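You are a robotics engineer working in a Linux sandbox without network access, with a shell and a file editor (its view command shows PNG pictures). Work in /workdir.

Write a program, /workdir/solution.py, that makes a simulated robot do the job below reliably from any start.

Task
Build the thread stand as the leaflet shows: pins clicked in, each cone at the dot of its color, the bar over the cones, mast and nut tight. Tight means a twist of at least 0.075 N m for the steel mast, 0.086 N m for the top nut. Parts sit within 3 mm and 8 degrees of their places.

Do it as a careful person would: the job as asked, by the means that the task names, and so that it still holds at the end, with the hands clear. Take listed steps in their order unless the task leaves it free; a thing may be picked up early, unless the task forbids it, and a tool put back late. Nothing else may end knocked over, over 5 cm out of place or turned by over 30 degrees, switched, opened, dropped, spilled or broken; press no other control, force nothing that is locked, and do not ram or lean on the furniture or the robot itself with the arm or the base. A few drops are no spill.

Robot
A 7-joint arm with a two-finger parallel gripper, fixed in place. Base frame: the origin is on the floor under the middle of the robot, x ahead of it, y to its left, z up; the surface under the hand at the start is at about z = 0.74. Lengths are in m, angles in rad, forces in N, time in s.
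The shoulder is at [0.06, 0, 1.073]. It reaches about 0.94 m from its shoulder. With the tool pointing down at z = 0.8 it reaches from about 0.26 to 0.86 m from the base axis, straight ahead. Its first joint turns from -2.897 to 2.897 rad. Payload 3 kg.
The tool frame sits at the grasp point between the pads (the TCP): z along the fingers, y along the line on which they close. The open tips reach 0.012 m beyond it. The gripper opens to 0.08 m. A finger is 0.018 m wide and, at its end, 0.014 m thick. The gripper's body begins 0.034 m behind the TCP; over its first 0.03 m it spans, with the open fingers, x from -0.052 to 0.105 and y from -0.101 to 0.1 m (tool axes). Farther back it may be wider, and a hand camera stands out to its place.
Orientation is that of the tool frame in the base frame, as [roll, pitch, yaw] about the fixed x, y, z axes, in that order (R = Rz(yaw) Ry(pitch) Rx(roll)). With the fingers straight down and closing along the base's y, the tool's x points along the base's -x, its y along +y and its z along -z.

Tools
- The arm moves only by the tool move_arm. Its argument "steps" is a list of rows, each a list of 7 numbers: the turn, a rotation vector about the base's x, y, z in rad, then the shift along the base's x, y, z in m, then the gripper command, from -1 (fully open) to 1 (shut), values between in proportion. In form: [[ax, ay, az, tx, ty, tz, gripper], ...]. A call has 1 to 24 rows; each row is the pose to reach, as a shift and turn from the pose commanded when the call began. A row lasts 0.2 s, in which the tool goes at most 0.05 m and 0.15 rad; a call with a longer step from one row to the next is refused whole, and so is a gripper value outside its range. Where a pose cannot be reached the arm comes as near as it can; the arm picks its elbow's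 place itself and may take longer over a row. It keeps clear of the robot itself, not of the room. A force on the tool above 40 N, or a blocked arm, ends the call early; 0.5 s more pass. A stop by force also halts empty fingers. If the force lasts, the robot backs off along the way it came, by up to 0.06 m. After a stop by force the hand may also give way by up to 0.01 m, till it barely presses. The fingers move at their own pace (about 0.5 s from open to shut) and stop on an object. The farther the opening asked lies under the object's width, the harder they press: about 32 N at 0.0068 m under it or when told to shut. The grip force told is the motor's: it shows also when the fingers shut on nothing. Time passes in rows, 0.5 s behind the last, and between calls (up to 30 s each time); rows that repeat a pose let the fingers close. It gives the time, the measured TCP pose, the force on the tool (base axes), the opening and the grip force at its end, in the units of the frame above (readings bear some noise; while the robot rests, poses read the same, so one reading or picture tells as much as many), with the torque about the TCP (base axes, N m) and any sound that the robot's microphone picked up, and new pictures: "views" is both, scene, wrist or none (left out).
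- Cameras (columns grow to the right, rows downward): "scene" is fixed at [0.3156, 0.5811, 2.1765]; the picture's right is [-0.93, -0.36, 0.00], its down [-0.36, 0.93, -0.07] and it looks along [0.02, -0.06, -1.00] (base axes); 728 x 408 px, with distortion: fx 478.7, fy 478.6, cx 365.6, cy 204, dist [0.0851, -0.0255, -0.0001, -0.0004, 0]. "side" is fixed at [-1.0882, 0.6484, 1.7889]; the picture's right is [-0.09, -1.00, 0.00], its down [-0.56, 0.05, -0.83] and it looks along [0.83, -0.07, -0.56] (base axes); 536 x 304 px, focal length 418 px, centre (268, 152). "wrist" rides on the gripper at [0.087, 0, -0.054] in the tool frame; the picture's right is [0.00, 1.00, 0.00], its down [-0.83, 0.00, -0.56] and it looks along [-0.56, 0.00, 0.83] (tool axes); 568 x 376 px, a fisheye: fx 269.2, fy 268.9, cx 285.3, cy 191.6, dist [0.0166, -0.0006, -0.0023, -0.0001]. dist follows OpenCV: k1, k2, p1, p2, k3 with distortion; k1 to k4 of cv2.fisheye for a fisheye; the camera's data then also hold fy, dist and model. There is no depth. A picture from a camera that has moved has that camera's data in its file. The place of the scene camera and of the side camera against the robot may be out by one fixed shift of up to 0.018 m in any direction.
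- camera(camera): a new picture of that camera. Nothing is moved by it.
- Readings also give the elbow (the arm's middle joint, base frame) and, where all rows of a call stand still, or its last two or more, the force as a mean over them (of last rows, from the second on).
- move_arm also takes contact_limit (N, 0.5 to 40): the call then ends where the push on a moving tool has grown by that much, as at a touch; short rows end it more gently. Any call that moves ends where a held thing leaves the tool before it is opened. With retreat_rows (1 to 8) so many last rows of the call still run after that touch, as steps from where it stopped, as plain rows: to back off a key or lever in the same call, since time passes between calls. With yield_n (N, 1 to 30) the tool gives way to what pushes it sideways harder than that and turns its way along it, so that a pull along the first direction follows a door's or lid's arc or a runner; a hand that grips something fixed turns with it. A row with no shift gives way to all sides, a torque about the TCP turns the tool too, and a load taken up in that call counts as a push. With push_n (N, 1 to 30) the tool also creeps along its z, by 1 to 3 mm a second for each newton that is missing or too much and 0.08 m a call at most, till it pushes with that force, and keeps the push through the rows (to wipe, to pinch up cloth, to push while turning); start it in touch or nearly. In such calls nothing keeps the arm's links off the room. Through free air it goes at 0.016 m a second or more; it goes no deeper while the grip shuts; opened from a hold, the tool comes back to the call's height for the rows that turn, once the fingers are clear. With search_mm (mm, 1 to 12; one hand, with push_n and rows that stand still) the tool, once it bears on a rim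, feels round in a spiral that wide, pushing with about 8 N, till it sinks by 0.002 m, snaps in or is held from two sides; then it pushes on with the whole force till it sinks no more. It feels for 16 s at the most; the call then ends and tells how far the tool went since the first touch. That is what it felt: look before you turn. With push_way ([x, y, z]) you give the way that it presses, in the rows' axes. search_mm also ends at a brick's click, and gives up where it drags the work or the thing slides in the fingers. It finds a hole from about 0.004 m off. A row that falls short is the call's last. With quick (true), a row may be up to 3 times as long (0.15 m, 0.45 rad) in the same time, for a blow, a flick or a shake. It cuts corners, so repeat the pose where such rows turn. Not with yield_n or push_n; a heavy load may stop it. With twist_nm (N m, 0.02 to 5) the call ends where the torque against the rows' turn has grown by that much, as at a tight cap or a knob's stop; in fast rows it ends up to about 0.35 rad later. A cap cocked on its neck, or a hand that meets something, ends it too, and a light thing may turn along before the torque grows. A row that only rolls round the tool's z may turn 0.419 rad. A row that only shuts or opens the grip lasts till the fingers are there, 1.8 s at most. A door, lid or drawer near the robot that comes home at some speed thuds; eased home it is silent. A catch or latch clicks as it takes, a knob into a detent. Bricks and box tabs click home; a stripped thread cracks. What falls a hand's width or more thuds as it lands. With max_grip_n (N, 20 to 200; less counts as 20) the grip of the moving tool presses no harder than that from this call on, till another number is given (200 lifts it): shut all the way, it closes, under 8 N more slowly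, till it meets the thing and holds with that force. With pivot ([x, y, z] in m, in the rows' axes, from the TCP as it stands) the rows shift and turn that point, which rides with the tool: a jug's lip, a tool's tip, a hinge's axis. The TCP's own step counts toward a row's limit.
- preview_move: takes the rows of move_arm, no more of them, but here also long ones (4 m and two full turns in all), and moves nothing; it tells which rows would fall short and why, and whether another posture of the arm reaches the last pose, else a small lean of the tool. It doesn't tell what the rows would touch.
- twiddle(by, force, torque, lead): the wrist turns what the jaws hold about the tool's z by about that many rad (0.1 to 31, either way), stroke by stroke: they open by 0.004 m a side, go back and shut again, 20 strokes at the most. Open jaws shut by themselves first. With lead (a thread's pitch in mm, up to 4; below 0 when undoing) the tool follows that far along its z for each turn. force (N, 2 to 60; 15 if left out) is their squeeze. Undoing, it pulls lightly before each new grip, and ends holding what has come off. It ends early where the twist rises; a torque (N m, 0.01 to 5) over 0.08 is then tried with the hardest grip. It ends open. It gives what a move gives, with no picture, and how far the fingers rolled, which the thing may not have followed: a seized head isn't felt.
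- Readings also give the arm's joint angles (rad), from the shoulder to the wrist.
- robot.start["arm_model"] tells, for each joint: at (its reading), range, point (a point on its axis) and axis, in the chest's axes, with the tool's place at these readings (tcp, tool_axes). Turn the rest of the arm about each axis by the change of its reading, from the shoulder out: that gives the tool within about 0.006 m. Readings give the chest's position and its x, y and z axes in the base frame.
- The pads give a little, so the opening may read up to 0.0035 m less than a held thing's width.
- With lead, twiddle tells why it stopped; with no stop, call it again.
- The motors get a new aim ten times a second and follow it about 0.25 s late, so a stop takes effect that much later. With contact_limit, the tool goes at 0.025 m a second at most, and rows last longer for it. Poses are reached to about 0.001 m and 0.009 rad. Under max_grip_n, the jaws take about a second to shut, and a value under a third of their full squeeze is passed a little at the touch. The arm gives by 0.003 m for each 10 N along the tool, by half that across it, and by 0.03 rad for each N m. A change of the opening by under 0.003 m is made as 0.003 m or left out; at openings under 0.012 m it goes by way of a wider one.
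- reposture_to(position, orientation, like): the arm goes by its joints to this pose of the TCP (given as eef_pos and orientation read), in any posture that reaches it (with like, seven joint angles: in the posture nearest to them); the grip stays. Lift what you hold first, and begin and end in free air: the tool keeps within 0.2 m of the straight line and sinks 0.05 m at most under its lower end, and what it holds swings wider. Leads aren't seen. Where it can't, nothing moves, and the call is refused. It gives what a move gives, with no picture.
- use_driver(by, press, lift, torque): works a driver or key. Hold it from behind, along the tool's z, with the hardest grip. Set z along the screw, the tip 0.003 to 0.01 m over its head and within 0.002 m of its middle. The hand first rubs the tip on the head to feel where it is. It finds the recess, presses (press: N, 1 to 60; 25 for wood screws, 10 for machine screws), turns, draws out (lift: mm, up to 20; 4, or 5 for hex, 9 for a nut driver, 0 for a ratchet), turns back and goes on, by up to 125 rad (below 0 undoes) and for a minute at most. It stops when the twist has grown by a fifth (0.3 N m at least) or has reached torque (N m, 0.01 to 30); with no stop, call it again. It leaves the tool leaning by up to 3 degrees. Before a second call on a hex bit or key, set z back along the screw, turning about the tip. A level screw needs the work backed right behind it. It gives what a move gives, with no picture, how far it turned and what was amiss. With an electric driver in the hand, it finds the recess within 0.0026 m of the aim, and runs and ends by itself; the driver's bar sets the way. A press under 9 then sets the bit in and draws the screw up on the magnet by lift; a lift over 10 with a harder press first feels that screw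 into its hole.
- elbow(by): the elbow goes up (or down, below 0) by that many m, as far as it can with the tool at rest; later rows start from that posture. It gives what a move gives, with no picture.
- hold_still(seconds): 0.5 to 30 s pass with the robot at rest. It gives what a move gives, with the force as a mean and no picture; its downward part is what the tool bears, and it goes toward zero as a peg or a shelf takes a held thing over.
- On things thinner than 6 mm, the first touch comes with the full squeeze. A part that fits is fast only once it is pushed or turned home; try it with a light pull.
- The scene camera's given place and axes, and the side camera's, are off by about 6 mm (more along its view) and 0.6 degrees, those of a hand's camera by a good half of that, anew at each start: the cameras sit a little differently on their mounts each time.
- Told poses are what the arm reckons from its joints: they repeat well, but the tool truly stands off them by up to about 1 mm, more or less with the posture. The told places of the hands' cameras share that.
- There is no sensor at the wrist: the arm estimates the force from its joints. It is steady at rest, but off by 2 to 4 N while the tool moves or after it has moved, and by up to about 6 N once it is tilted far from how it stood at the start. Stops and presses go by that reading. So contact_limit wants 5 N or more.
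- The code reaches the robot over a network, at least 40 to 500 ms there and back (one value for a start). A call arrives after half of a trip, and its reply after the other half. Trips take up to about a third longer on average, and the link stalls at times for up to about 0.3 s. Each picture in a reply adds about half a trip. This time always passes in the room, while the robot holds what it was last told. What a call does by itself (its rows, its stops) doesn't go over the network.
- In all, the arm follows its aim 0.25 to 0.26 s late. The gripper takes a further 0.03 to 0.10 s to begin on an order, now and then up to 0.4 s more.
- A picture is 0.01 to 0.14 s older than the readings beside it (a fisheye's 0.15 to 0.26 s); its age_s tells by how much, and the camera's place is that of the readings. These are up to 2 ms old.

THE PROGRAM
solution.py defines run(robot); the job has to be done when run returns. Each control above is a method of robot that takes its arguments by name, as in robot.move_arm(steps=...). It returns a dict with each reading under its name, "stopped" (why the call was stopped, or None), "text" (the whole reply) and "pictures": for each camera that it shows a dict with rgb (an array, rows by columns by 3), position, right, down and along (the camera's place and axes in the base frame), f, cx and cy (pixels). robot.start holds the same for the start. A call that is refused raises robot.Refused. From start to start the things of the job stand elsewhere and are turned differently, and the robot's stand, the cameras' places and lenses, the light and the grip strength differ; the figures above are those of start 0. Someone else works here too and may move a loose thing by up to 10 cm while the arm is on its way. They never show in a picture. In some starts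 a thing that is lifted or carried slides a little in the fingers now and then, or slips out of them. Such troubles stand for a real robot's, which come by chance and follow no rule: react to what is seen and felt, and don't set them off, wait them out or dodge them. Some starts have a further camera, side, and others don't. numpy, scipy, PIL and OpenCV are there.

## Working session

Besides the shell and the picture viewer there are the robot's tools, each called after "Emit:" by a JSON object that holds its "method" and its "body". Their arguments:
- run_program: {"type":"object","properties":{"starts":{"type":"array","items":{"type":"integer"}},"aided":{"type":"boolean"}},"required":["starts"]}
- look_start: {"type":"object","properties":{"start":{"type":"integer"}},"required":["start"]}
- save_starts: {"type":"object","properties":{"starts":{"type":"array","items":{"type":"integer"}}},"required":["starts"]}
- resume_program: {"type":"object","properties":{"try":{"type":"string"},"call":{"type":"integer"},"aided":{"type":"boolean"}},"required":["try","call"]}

Start 0 reads:
time_s: 0.0
eef_pos: [0.2737, 0.3793, 0.988]
orientation: [-3.14, 0.0, -3.14]
ft_force: [0.0, 0.0, 0.0]
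moment: [0.0, 0.0, 0.0]
gripper_width: 0.08
grasp_force: 0.1
joint angles: [1.044, -0.218, 0.014, 2.548, 0.003, 0.813, 1.054]
elbow: [0.0651, 0.011, 1.3988]
chest position: [-0.0001, 0.0001, 1.0729]
chest axes: [[1.0, -0.0002, 0.0], [0.0002, 1.0, 0.0], [0.0, 0.0, 1.0]]
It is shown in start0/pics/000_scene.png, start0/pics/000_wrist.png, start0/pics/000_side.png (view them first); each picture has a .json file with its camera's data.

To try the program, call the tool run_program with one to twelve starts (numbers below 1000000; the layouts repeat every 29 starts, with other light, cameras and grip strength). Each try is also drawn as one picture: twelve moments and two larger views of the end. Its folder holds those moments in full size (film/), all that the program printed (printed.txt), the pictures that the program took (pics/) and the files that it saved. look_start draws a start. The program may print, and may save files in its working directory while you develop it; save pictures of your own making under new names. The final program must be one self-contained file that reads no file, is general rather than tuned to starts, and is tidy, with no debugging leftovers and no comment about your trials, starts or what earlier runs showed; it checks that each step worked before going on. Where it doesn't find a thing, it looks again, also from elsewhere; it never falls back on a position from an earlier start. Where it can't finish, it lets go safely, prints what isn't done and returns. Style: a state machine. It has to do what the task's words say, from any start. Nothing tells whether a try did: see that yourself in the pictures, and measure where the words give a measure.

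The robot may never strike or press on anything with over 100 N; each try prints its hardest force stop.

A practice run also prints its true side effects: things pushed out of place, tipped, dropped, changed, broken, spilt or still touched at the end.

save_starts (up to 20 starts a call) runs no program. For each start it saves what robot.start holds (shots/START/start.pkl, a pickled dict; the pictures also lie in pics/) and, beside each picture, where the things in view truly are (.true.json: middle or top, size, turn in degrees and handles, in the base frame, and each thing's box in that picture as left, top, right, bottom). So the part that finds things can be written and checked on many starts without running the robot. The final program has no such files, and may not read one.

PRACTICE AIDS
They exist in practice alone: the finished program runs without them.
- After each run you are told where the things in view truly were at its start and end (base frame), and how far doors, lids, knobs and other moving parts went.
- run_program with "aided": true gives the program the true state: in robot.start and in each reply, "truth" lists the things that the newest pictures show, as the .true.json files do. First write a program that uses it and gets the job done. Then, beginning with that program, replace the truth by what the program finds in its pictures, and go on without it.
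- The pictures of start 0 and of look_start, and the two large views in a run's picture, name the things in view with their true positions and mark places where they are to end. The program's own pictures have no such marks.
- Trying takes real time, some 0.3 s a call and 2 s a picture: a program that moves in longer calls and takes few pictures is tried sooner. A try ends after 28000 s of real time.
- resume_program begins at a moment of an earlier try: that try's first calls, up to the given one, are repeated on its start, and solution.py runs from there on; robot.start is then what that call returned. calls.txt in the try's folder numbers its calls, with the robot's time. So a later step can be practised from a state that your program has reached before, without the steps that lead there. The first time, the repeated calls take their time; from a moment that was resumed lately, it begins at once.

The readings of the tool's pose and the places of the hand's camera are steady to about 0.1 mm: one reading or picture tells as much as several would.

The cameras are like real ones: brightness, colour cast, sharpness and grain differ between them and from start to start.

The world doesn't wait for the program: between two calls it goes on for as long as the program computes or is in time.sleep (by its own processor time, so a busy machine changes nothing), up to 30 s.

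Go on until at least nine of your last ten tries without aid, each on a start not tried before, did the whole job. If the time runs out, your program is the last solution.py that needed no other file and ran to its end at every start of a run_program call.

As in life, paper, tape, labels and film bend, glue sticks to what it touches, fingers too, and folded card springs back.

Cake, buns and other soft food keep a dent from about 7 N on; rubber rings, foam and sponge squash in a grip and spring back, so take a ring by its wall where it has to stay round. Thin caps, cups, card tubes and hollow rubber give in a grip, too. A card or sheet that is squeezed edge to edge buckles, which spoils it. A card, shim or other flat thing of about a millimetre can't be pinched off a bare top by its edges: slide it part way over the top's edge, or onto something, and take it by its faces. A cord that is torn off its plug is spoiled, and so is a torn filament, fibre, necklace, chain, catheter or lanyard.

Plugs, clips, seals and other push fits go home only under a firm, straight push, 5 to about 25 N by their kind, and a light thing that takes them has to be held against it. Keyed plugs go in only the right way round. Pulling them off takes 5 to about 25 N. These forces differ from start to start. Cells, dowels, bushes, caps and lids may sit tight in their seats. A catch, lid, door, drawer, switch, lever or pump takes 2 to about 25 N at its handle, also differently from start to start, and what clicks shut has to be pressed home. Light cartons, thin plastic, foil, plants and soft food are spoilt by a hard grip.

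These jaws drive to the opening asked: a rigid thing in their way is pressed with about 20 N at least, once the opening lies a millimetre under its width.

```bash
cd /workdir && ls -laR . | head -50 && cat start0/pics/*.json
```

```text
.:
total 16
drwxr-xr-x  4 agent agent 4096 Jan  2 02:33 .
drwxr-xr-x 22 root  root  4096 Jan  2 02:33 ..
drwxr-xr-x  2 agent agent 4096 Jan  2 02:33 pics
drwxr-xr-x  3 agent agent 4096 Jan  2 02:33 start0

./pics:
total 8
drwxr-xr-x 2 agent agent 4096 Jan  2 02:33 .
drwxr-xr-x 4 agent agent 4096 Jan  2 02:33 ..

./start0:
total 12
drwxr-xr-x 3 agent agent 4096 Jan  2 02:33 .
drwxr-xr-x 4 agent agent 4096 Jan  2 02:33 ..
drwxr-xr-x 2 agent agent 4096 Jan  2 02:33 pics

./start0/pics:
total 1060
drwxr-xr-x 2 agent agent   4096 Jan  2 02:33 .
drwxr-xr-x 3 agent agent   4096 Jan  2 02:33 ..
-rw-r--r-- 1 agent agent    278 Jan  1  1970 000_scene.json
-rw-r--r-- 1 agent agent 397834 Jan  1  1970 000_scene.png
-rw-r--r-- 1 agent agent    200 Jan  1  1970 000_side.json
-rw-r--r-- 1 agent agent 293127 Jan  1  1970 000_side.png
-rw-r--r-- 1 agent agent    270 Jan  1  1970 000_wrist.json
-rw-r--r-- 1 agent agent 364926 Jan  1  1970 000_wrist.png
{"position": [0.3156, 0.5811, 2.1765], "right": [-0.933, -0.3599, 0.0], "down": [-0.3591, 0.9309, -0.0674], "along": [0.0242, -0.0629, -0.9977], "f": 478.7, "cx": 365.6, "cy": 204.0, "fy": 478.6, "dist": [0.0851, -0.0255, -0.0001, -0.0004, 0], "model": "radial", "age_s": 0.091}{"position": [-1.0882, 0.6484, 1.7889], "right": [-0.0851, -0.9964, 0.0], "down": [-0.5578, 0.0477, -0.8286], "along": [0.8256, -0.0706, -0.5598], "f": 417.6, "cx": 268.0, "cy": 152.0, "age_s": 0.087}{"position": [0.1881, 0.3802, 1.0426], "right": [0.0, 1.0, 0.0007], "down": [0.8274, -0.0005, 0.5615], "along": [0.5616, 0.0005, -0.8274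], "f": 269.2, "cx": 285.3, "cy": 191.6, "fy": 268.9, "dist": [0.0166, -0.0006, -0.0023, -0.0001], "model": "fisheye", "age_s": 0.199}
```

View /workdir/start0/pics/000_scene.png

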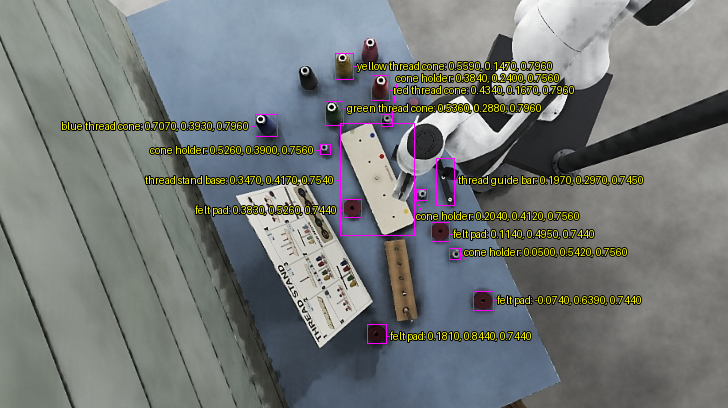

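View /workdir/start0/pics/000_wrist.png

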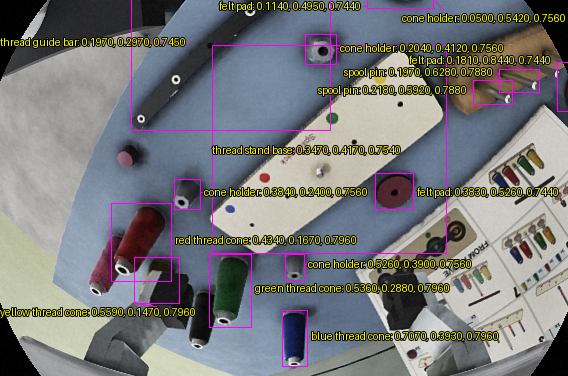

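View /workdir/start0/pics/000_side.png

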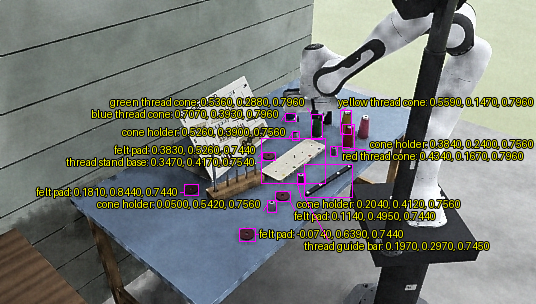

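Emit:
{"method": "save_starts", "body": {"starts": [0,1,2,3,4,5,6,7,8,9,10,11,12,13,14,15,16,17,18,19]}}

```text
shots/0: start.pkl, pics/000_scene.true.json, pics/000_wrist.true.json, pics/000_side.true.json
shots/1: start.pkl, pics/000_scene.true.json, pics/000_wrist.true.json, pics/000_side.true.json
shots/2: start.pkl, pics/000_scene.true.json, pics/000_wrist.true.json, pics/000_side.true.json
shots/3: start.pkl, pics/000_scene.true.json, pics/000_wrist.true.json, pics/000_side.true.json
shots/4: start.pkl, pics/000_scene.true.json, pics/000_wrist.true.json, pics/000_side.true.json
shots/5: start.pkl, pics/000_scene.true.json, pics/000_wrist.true.json, pics/000_side.true.json
shots/6: start.pkl, pics/000_scene.true.json, pics/000_wrist.true.json, pics/000_side.true.json
shots/7: start.pkl, pics/000_scene.true.json, pics/000_wrist.true.json, pics/000_side.true.json
shots/8: start.pkl, pics/000_scene.true.json, pics/000_wrist.true.json, pics/000_side.true.json
shots/9: start.pkl, pics/000_scene.true.json, pics/000_wrist.true.json, pics/000_side.true.json
shots/10: start.pkl, pics/000_scene.true.json, pics/000_wrist.true.json, pics/000_side.true.json
shots/11: start.pkl, pics/000_scene.true.json, pics/000_wrist.true.json, pics/000_side.true.json
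shots/12: start.pkl, pics/000_scene.true.json, pics/000_wrist.true.json, pics/000_side.true.json
shots/13: start.pkl, pics/000_scene.true.json, pics/000_wrist.true.json, pics/000_side.true.json
shots/14: start.pkl, pics/000_scene.true.json, pics/000_wrist.true.json, pics/000_side.true.json
shots/15: start.pkl, pics/000_scene.true.json, pics/000_wrist.true.json, pics/000_side.true.json
shots/16: start.pkl, pics/000_scene.true.json, pics/000_wrist.true.json, pics/000_side.true.json
shots/17: start.pkl, pics/000_scene.true.json, pics/000_wrist.true.json, pics/000_side.true.json
shots/18: start.pkl, pics/000_scene.true.json, pics/000_wrist.true.json, pics/000_side.true.json
shots/19: start.pkl, pics/000_scene.true.json, pics/000_wrist.true.json, pics/000_side.true.json
```

```bash
cd /workdir && ls -R shots | head -40; nproc; free -g; python3 -c "import cv2, scipy, numpy; print(cv2.__version__, scipy.__version__, numpy.__version__)"; python3 --version; pip list 2>/dev/null
```

```text
shots:
0
1
10
11
12
13
14
15
16
17
18
19
2
3
4
5
6
7
8
9

shots/0:
pics
start.pkl

shots/0/pics:
000_scene.json
000_scene.png
000_scene.true.json
000_side.json
000_side.png
000_side.true.json
000_wrist.json
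000_wrist.png
000_wrist.true.json

shots/1:
pics
start.pkl
2
               total        used        free      shared  buff/cache   available
Mem:               3           0           3           0           0           3
Swap:              0           0           0
4.12.0 1.16.1 2.3.5
Python 3.13.15
```

```bash
cd /workdir && cat shots/0/pics/000_scene.true.json; echo; cat shots/0/pics/000_wrist.true.json; echo; python3 -c "
import pickle
s=pickle.load(open('shots/0/start.pkl','rb'))
for k,v in s.items():
    if k!='pictures': print(k, ':', v)
    else:
        for c,p in v.items(): print(c,{a:(b if a!='rgb' else b.shape) for a,b in p.items()})
"; python3 - <<'E'
import importlib
for m in ['matplotlib','skimage','sklearn','torch','numba','mujoco']:
    try: importlib.import_module(m); print(m,'ok')
    except Exception as e: print(m,'no')
E
```

```text
{"time_s": 0.0, "things": [{"name": "thread stand base", "centre": [0.347, 0.417, 0.754], "size": [0.33, 0.104, 0.028], "yaw": -45.0, "tilt": 0, "foot_top_z": [0.74, 0.768], "box": [340, 123, 414, 235]}, {"name": "felt pad", "centre": [-0.074, 0.639, 0.744], "size": [0.054, 0.054, 0.008], "yaw": -48.0, "tilt": 0, "foot_top_z": [0.74, 0.748], "box": [473, 291, 493, 310]}, {"name": "cone holder", "centre": [0.05, 0.542, 0.756], "size": [0.032, 0.032, 0.032], "yaw": 140.0, "tilt": 0, "foot_top_z": [0.74, 0.772], "box": [449, 248, 460, 259]}, {"name": "yellow thread cone", "centre": [0.559, 0.147, 0.796], "size": [0.051, 0.051, 0.113], "yaw": 98.0, "tilt": 0, "foot_top_z": [0.74, 0.853], "box": [335, 53, 353, 79]}, {"name": "felt pad", "centre": [0.181, 0.844, 0.744], "size": [0.054, 0.054, 0.008], "yaw": 111.0, "tilt": 0, "foot_top_z": [0.74, 0.748], "box": [367, 324, 386, 343]}, {"name": "cone holder", "centre": [0.204,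 0.412, 0.756], "size": [0.032, 0.032, 0.032], "yaw": 162.0, "tilt": 0, "foot_top_z": [0.74, 0.772], "box": [416, 189, 427, 200]}, {"name": "green thread cone", "centre": [0.536, 0.288, 0.796], "size": [0.051, 0.051, 0.113], "yaw": 7.0, "tilt": 0, "foot_top_z": [0.74, 0.853], "box": [325, 101, 343, 125]}, {"name": "felt pad", "centre": [0.383, 0.526, 0.744], "size": [0.054, 0.054, 0.008], "yaw": -90.0, "tilt": 0, "foot_top_z": [0.74, 0.748], "box": [343, 199, 361, 217]}, {"name": "cone holder", "centre": [0.526, 0.39, 0.756], "size": [0.032, 0.032, 0.032], "yaw": 87.0, "tilt": 0, "foot_top_z": [0.74, 0.772], "box": [320, 144, 330, 154]}, {"name": "red thread cone", "centre": [0.434, 0.167, 0.796], "size": [0.051, 0.051, 0.113], "yaw": -24.0, "tilt": 0, "foot_top_z": [0.74, 0.853], "box": [371, 75, 389, 100]}, {"name": "felt pad", "centre": [0.114, 0.495, 0.744], "size": [0.054, 0.054, 0.008], "yaw": 24.0, "tilt": 0, "foot_top_z": [0.74, 0.748], "box": [431, 222, 449, 241]}, {"name": "cone holder", "centre": [0.384, 0.24, 0.756], "size": [0.032, 0.032, 0.032], "yaw": 45.0, "tilt": 0, "foot_top_z": [0.74, 0.772], "box": [381, 114, 392, 126]}, {"name": "blue thread cone", "centre": [0.707, 0.393, 0.796], "size": [0.051, 0.051, 0.113], "yaw": 124.0, "tilt": 0, "foot_top_z": [0.74, 0.853], "box": [255, 114, 277, 136]}, {"name": "thread guide bar", "centre": [0.197, 0.297, 0.745], "size": [0.28, 0.018, 0.01], "yaw": 128.0, "tilt": 0, "foot_top_z": [0.74, 0.75], "box": [436, 158, 454, 205]}, {"name": "spool pin", "centre": [0.218, 0.592, 0.788], "size": [0.009, 0.009, 0.085], "yaw": -60.0, "tilt": 0, "foot_top_z": [0.746, 0.831]}, {"name": "spool pin", "centre": [0.197, 0.628, 0.788], "size": [0.009, 0.009, 0.085], "yaw": -60.0, "tilt": 0, "foot_top_z": [0.746, 0.831]}]}
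{"time_s": 0.0, "things": [{"name": "thread stand base", "centre": [0.347, 0.417, 0.754], "size": [0.33, 0.104, 0.028], "yaw": -45.0, "tilt": 0, "foot_top_z": [0.74, 0.768], "box": [212, 45, 446, 253]}, {"name": "felt pad", "centre": [-0.074, 0.639, 0.744], "size": [0.054, 0.054, 0.008], "yaw": -48.0, "tilt": 0, "foot_top_z": [0.74, 0.748]}, {"name": "cone holder", "centre": [0.05, 0.542, 0.756], "size": [0.032, 0.032, 0.032], "yaw": 140.0, "tilt": 0, "foot_top_z": [0.74, 0.772], "box": [411, -90, 476, -37]}, {"name": "yellow thread cone", "centre": [0.559, 0.147, 0.796], "size": [0.051, 0.051, 0.113], "yaw": 98.0, "tilt": 0, "foot_top_z": [0.74, 0.853], "box": [134, 257, 179, 303]}, {"name": "felt pad", "centre": [0.181, 0.844, 0.744], "size": [0.054, 0.054, 0.008], "yaw": 111.0, "tilt": 0, "foot_top_z": [0.74, 0.748], "box": [557, 62, 588, 111]}, {"name": "cone holder", "centre": [0.204, 0.412, 0.756], "size": [0.032, 0.032, 0.032], "yaw": 162.0, "tilt": 0, "foot_top_z": [0.74, 0.772], "box": [305, 34, 336, 64]}, {"name": "green thread cone", "centre": [0.536, 0.288, 0.796], "size": [0.051, 0.051, 0.113], "yaw": 7.0, "tilt": 0, "foot_top_z": [0.74, 0.853], "box": [209, 254, 251, 327]}, {"name": "felt pad", "centre": [0.383, 0.526, 0.744], "size": [0.054, 0.054, 0.008], "yaw": -90.0, "tilt": 0, "foot_top_z": [0.74, 0.748], "box": [375, 173, 413, 209]}, {"name": "cone holder", "centre": [0.526, 0.39, 0.756], "size": [0.032, 0.032, 0.032], "yaw": 87.0, "tilt": 0, "foot_top_z": [0.74, 0.772], "box": [285, 254, 304, 280]}, {"name": "red thread cone", "centre": [0.434, 0.167, 0.796], "size": [0.051, 0.051, 0.113], "yaw": -24.0, "tilt": 0, "foot_top_z": [0.74, 0.853], "box": [111, 203, 171, 281]}, {"name": "felt pad", "centre": [0.114, 0.495, 0.744], "size": [0.054, 0.054, 0.008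], "yaw": 24.0, "tilt": 0, "foot_top_z": [0.74, 0.748], "box": [367, -53, 433, 8]}, {"name": "cone holder", "centre": [0.384, 0.24, 0.756], "size": [0.032, 0.032, 0.032], "yaw": 45.0, "tilt": 0, "foot_top_z": [0.74, 0.772], "box": [174, 179, 200, 209]}, {"name": "blue thread cone", "centre": [0.707, 0.393, 0.796], "size": [0.051, 0.051, 0.113], "yaw": 124.0, "tilt": 0, "foot_top_z": [0.74, 0.853], "box": [282, 310, 307, 366]}, {"name": "thread guide bar", "centre": [0.197, 0.297, 0.745], "size": [0.28, 0.018, 0.01], "yaw": 128.0, "tilt": 0, "foot_top_z": [0.74, 0.75], "box": [131, -41, 330, 130]}, {"name": "spool pin", "centre": [0.218, 0.592, 0.788], "size": [0.009, 0.009, 0.085], "yaw": -60.0, "tilt": 0, "foot_top_z": [0.746, 0.831], "box": [473, 80, 512, 104]}, {"name": "spool pin", "centre": [0.197, 0.628, 0.788], "size": [0.009, 0.009, 0.085], "yaw": -60.0, "tilt": 0, "foot_top_z": [0.746, 0.831], "box": [499, 69, 539, 92]}]}
stopped : None
text : time_s: 0.0
eef_pos: [0.2737, 0.3793, 0.988]
orientation: [-3.14, 0.0, -3.14]
ft_force: [0.0, 0.0, 0.0]
moment: [0.0, 0.0, 0.0]
gripper_width: 0.08
grasp_force: 0.1
joint angles: [1.044, -0.218, 0.014, 2.548, 0.003, 0.813, 1.054]
elbow: [0.0651, 0.011, 1.3988]
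chest position: [-0.0001, 0.0001, 1.0729]
chest axes: [[1.0, -0.0002, 0.0], [0.0002, 1.0, 0.0], [0.0, 0.0, 1.0]]
time_s : 0.0
eef_pos : [0.2737, 0.3793, 0.988]
orientation : [-3.14, 0.0, -3.14]
ft_force : [0.0, 0.0, 0.0]
moment : [0.0, 0.0, 0.0]
gripper_width : 0.08
grasp_force : 0.1
joint angles : [1.044, -0.218, 0.014, 2.548, 0.003, 0.813, 1.054]
elbow : [0.0651, 0.011, 1.3988]
chest position : [-0.0001, 0.0001, 1.0729]
chest axes : [[1.0, -0.0002, 0.0], [0.0002, 1.0, 0.0], [0.0, 0.0, 1.0]]
scene {'position': array([0.3156, 0.5811, 2.1765]), 'right': array([-0.933 , -0.3599,  0.    ]), 'down': array([-0.3591,  0.9309, -0.0674]), 'along': array([ 0.0242, -0.0629, -0.9977]), 'f': 478.7, 'cx': 365.6, 'cy': 204.0, 'fy': 478.6, 'dist': array([ 0.0851, -0.0255, -0.0001, -0.0004,  0.    ]), 'model': 'radial', 'age_s': 0.091, 'rgb': (408, 728, 3)}
wrist {'position': array([0.1881, 0.3802, 1.0426]), 'right': array([0.e+00, 1.e+00, 7.e-04]), 'down': array([ 8.274e-01, -5.000e-04,  5.615e-01]), 'along': array([ 5.616e-01,  5.000e-04, -8.274e-01]), 'f': 269.2, 'cx': 285.3, 'cy': 191.6, 'fy': 268.9, 'dist': array([ 0.0166, -0.0006, -0.0023, -0.0001]), 'model': 'fisheye', 'age_s': 0.199, 'rgb': (376, 568, 3)}
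side {'position': array([-1.0882,  0.6484,  1.7889]), 'right': array([-0.0851, -0.9964,  0.    ]), 'down': array([-0.5578,  0.0477, -0.8286]), 'along': array([ 0.8256, -0.0706, -0.5598]), 'f': 417.6, 'cx': 268.0, 'cy': 152.0, 'age_s': 0.087, 'rgb': (304, 536, 3)}
arm_model : {'at': [1.04371, -0.21834, 0.01449, 2.54783, 0.00384, 0.81315, 1.05331], 'range': [[-2.86234, 2.86234], [-1.72788, 1.72788], [-2.86234, 2.86234], [0.10472, 3.03687], [-2.86234, 2.86234], [-0.57596, 3.12414], [-3.64774, 2.07694]], 'point': [[0.06, 0.0, 0.0], [0.06, 0.0, 0.0], [0.0256, -0.0591, 0.3085], [0.0651, 0.0111, 0.3264], [0.2302, 0.303, 0.122], [0.2302, 0.303, 0.122], [0.2736, 0.3795, 0.0149]], 'axis': [[0.0, 0.0, 1.0], [-0.8643, 0.503, 0.0], [-0.1089, -0.1872, 0.9763], [-0.8713, 0.4907, -0.0031], [0.358, 0.6313, -0.688], [-0.8701, 0.493, -0.0004], [-0.0002, -0.0012, -1.0]], 'slides': [False, False, False, False, False, False, False], 'tcp': [0.2736, 0.3793, -0.0851], 'tool_axes': [[-1.0, -0.002, 0.0002], [-0.002, 1.0, -0.0012], [-0.0002, -0.0012, -1.0]]}
matplotlib no
skimage no
sklearn no
torch no
numba no
mujoco ok
```

```bash
cd /workdir && mkdir -p v && python3 -c "
import cv2
for c in ['scene','wrist']:
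    im=cv2.imread(f'shots/0/pics/000_{c}.png')
    cv2.imwrite(f'v/{c}0.png',cv2.resize(im,None,fx=2.5,fy=2.5,interpolation=cv2.INTER_CUBIC))
"
```

```text
(no output)
```

View /workdir/v/scene0.png

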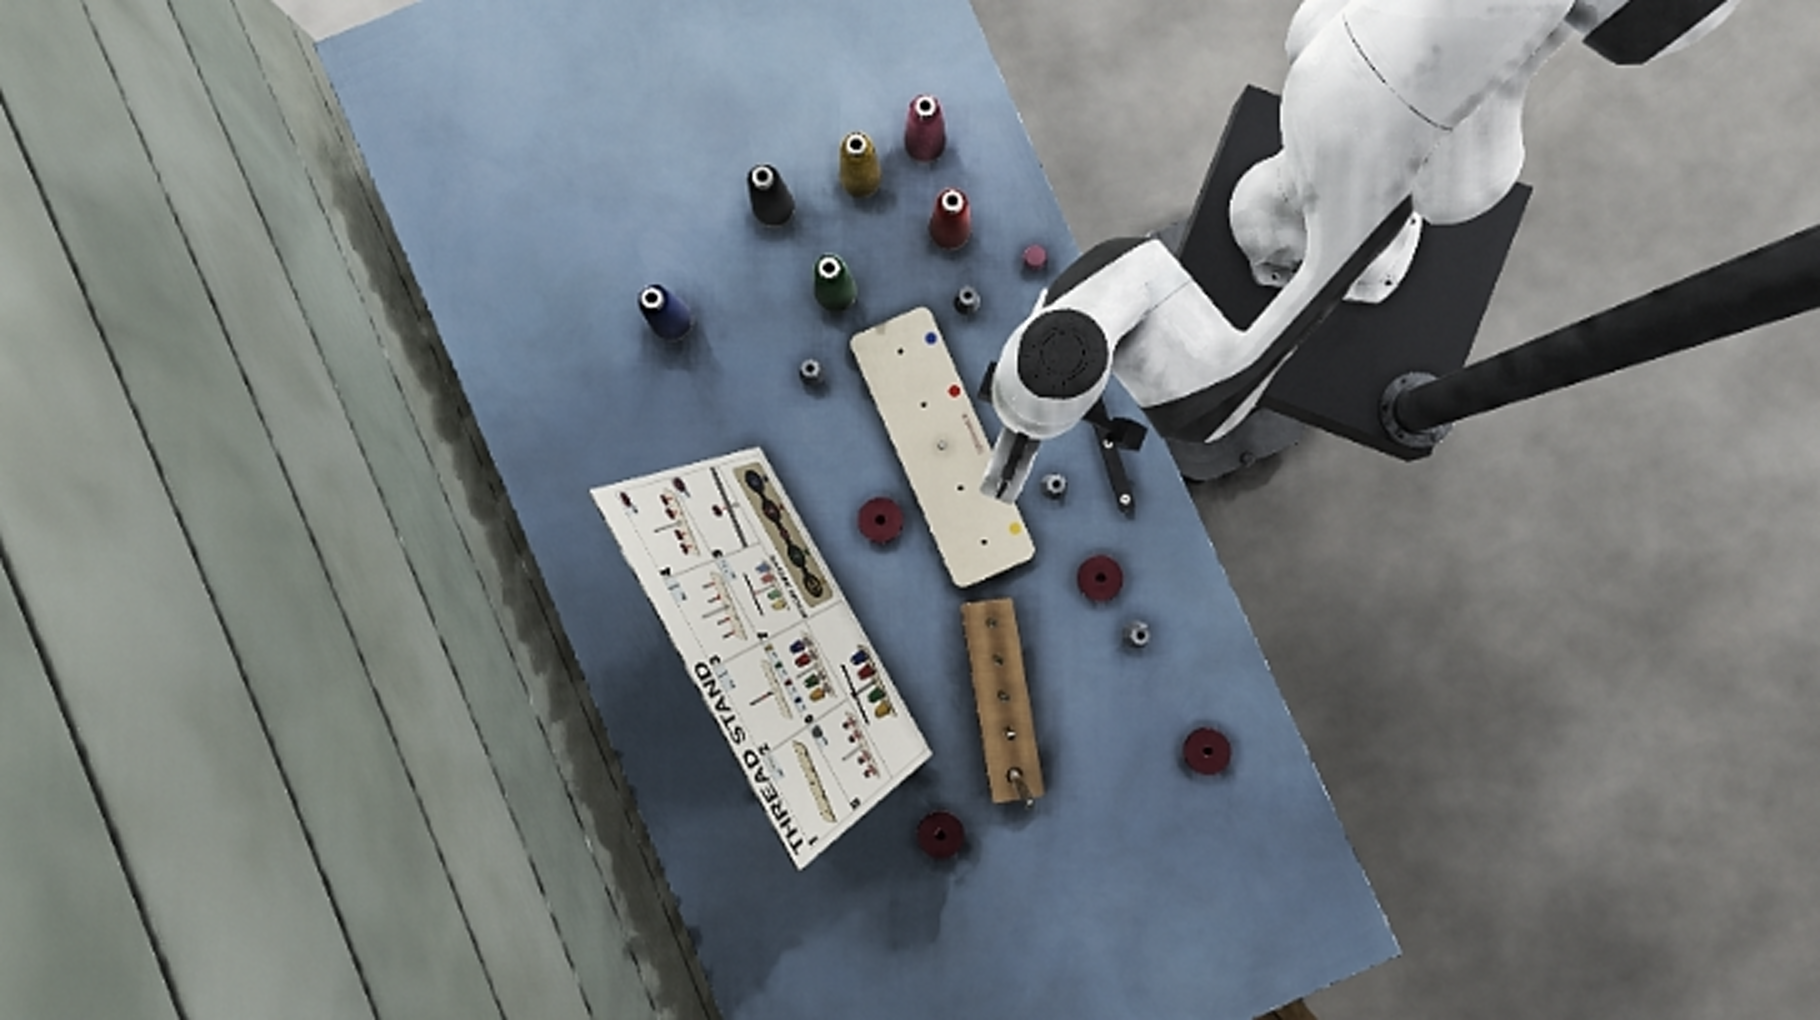

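View /workdir/v/wrist0.png

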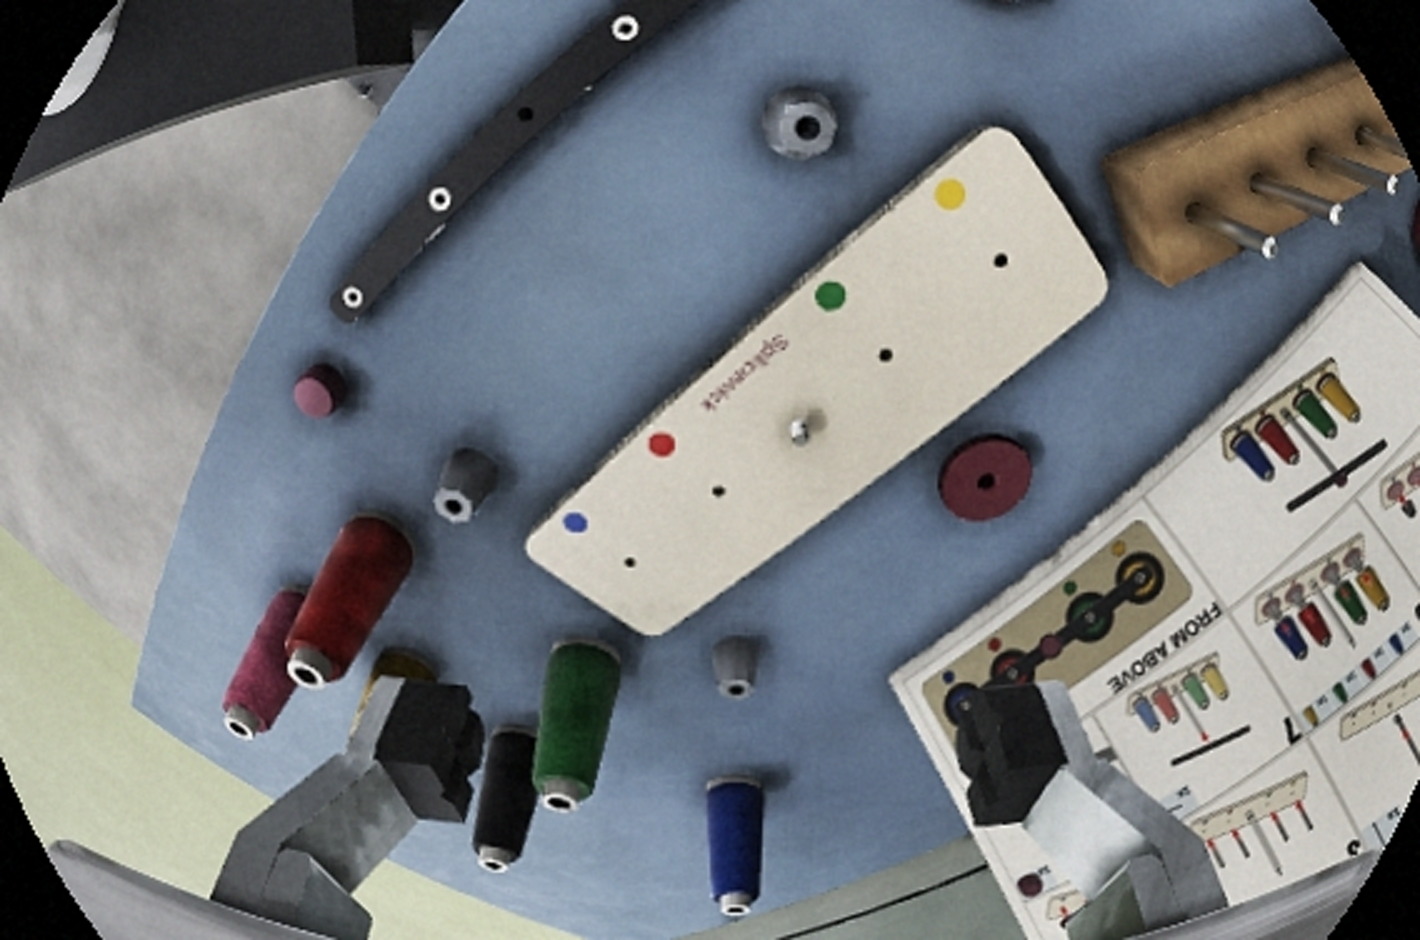

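```bash
cd /workdir && python3 -c "
import cv2, numpy as np
for k in range(4):
    ims=[]
    for s in range(1+k*6,min(20,7+k*6)):
        im=cv2.imread(f'shots/{s}/pics/000_scene.png'); print(s,im.shape)
        im=cv2.resize(im,(910,510),interpolation=cv2.INTER_CUBIC)
        cv2.putText(im,str(s),(10,30),0,1,(0,255,255),2)
        ims.append(im)
    while len(ims)<6: ims.append(np.zeros_like(ims[0]))
    cv2.imwrite(f'v/m{k}.png',np.vstack([np.hstack(ims[i:i+2]) for i in (0,2,4)]))
"
```

```text
1 (408, 728, 3)
2 (408, 728, 3)
3 (408, 728, 3)
4 (408, 728, 3)
5 (408, 728, 3)
6 (408, 728, 3)
7 (408, 728, 3)
8 (408, 728, 3)
9 (408, 728, 3)
10 (408, 728, 3)
11 (408, 728, 3)
12 (408, 728, 3)
13 (408, 728, 3)
14 (408, 728, 3)
15 (408, 728, 3)
16 (408, 728, 3)
17 (408, 728, 3)
18 (408, 728, 3)
19 (408, 728, 3)
```

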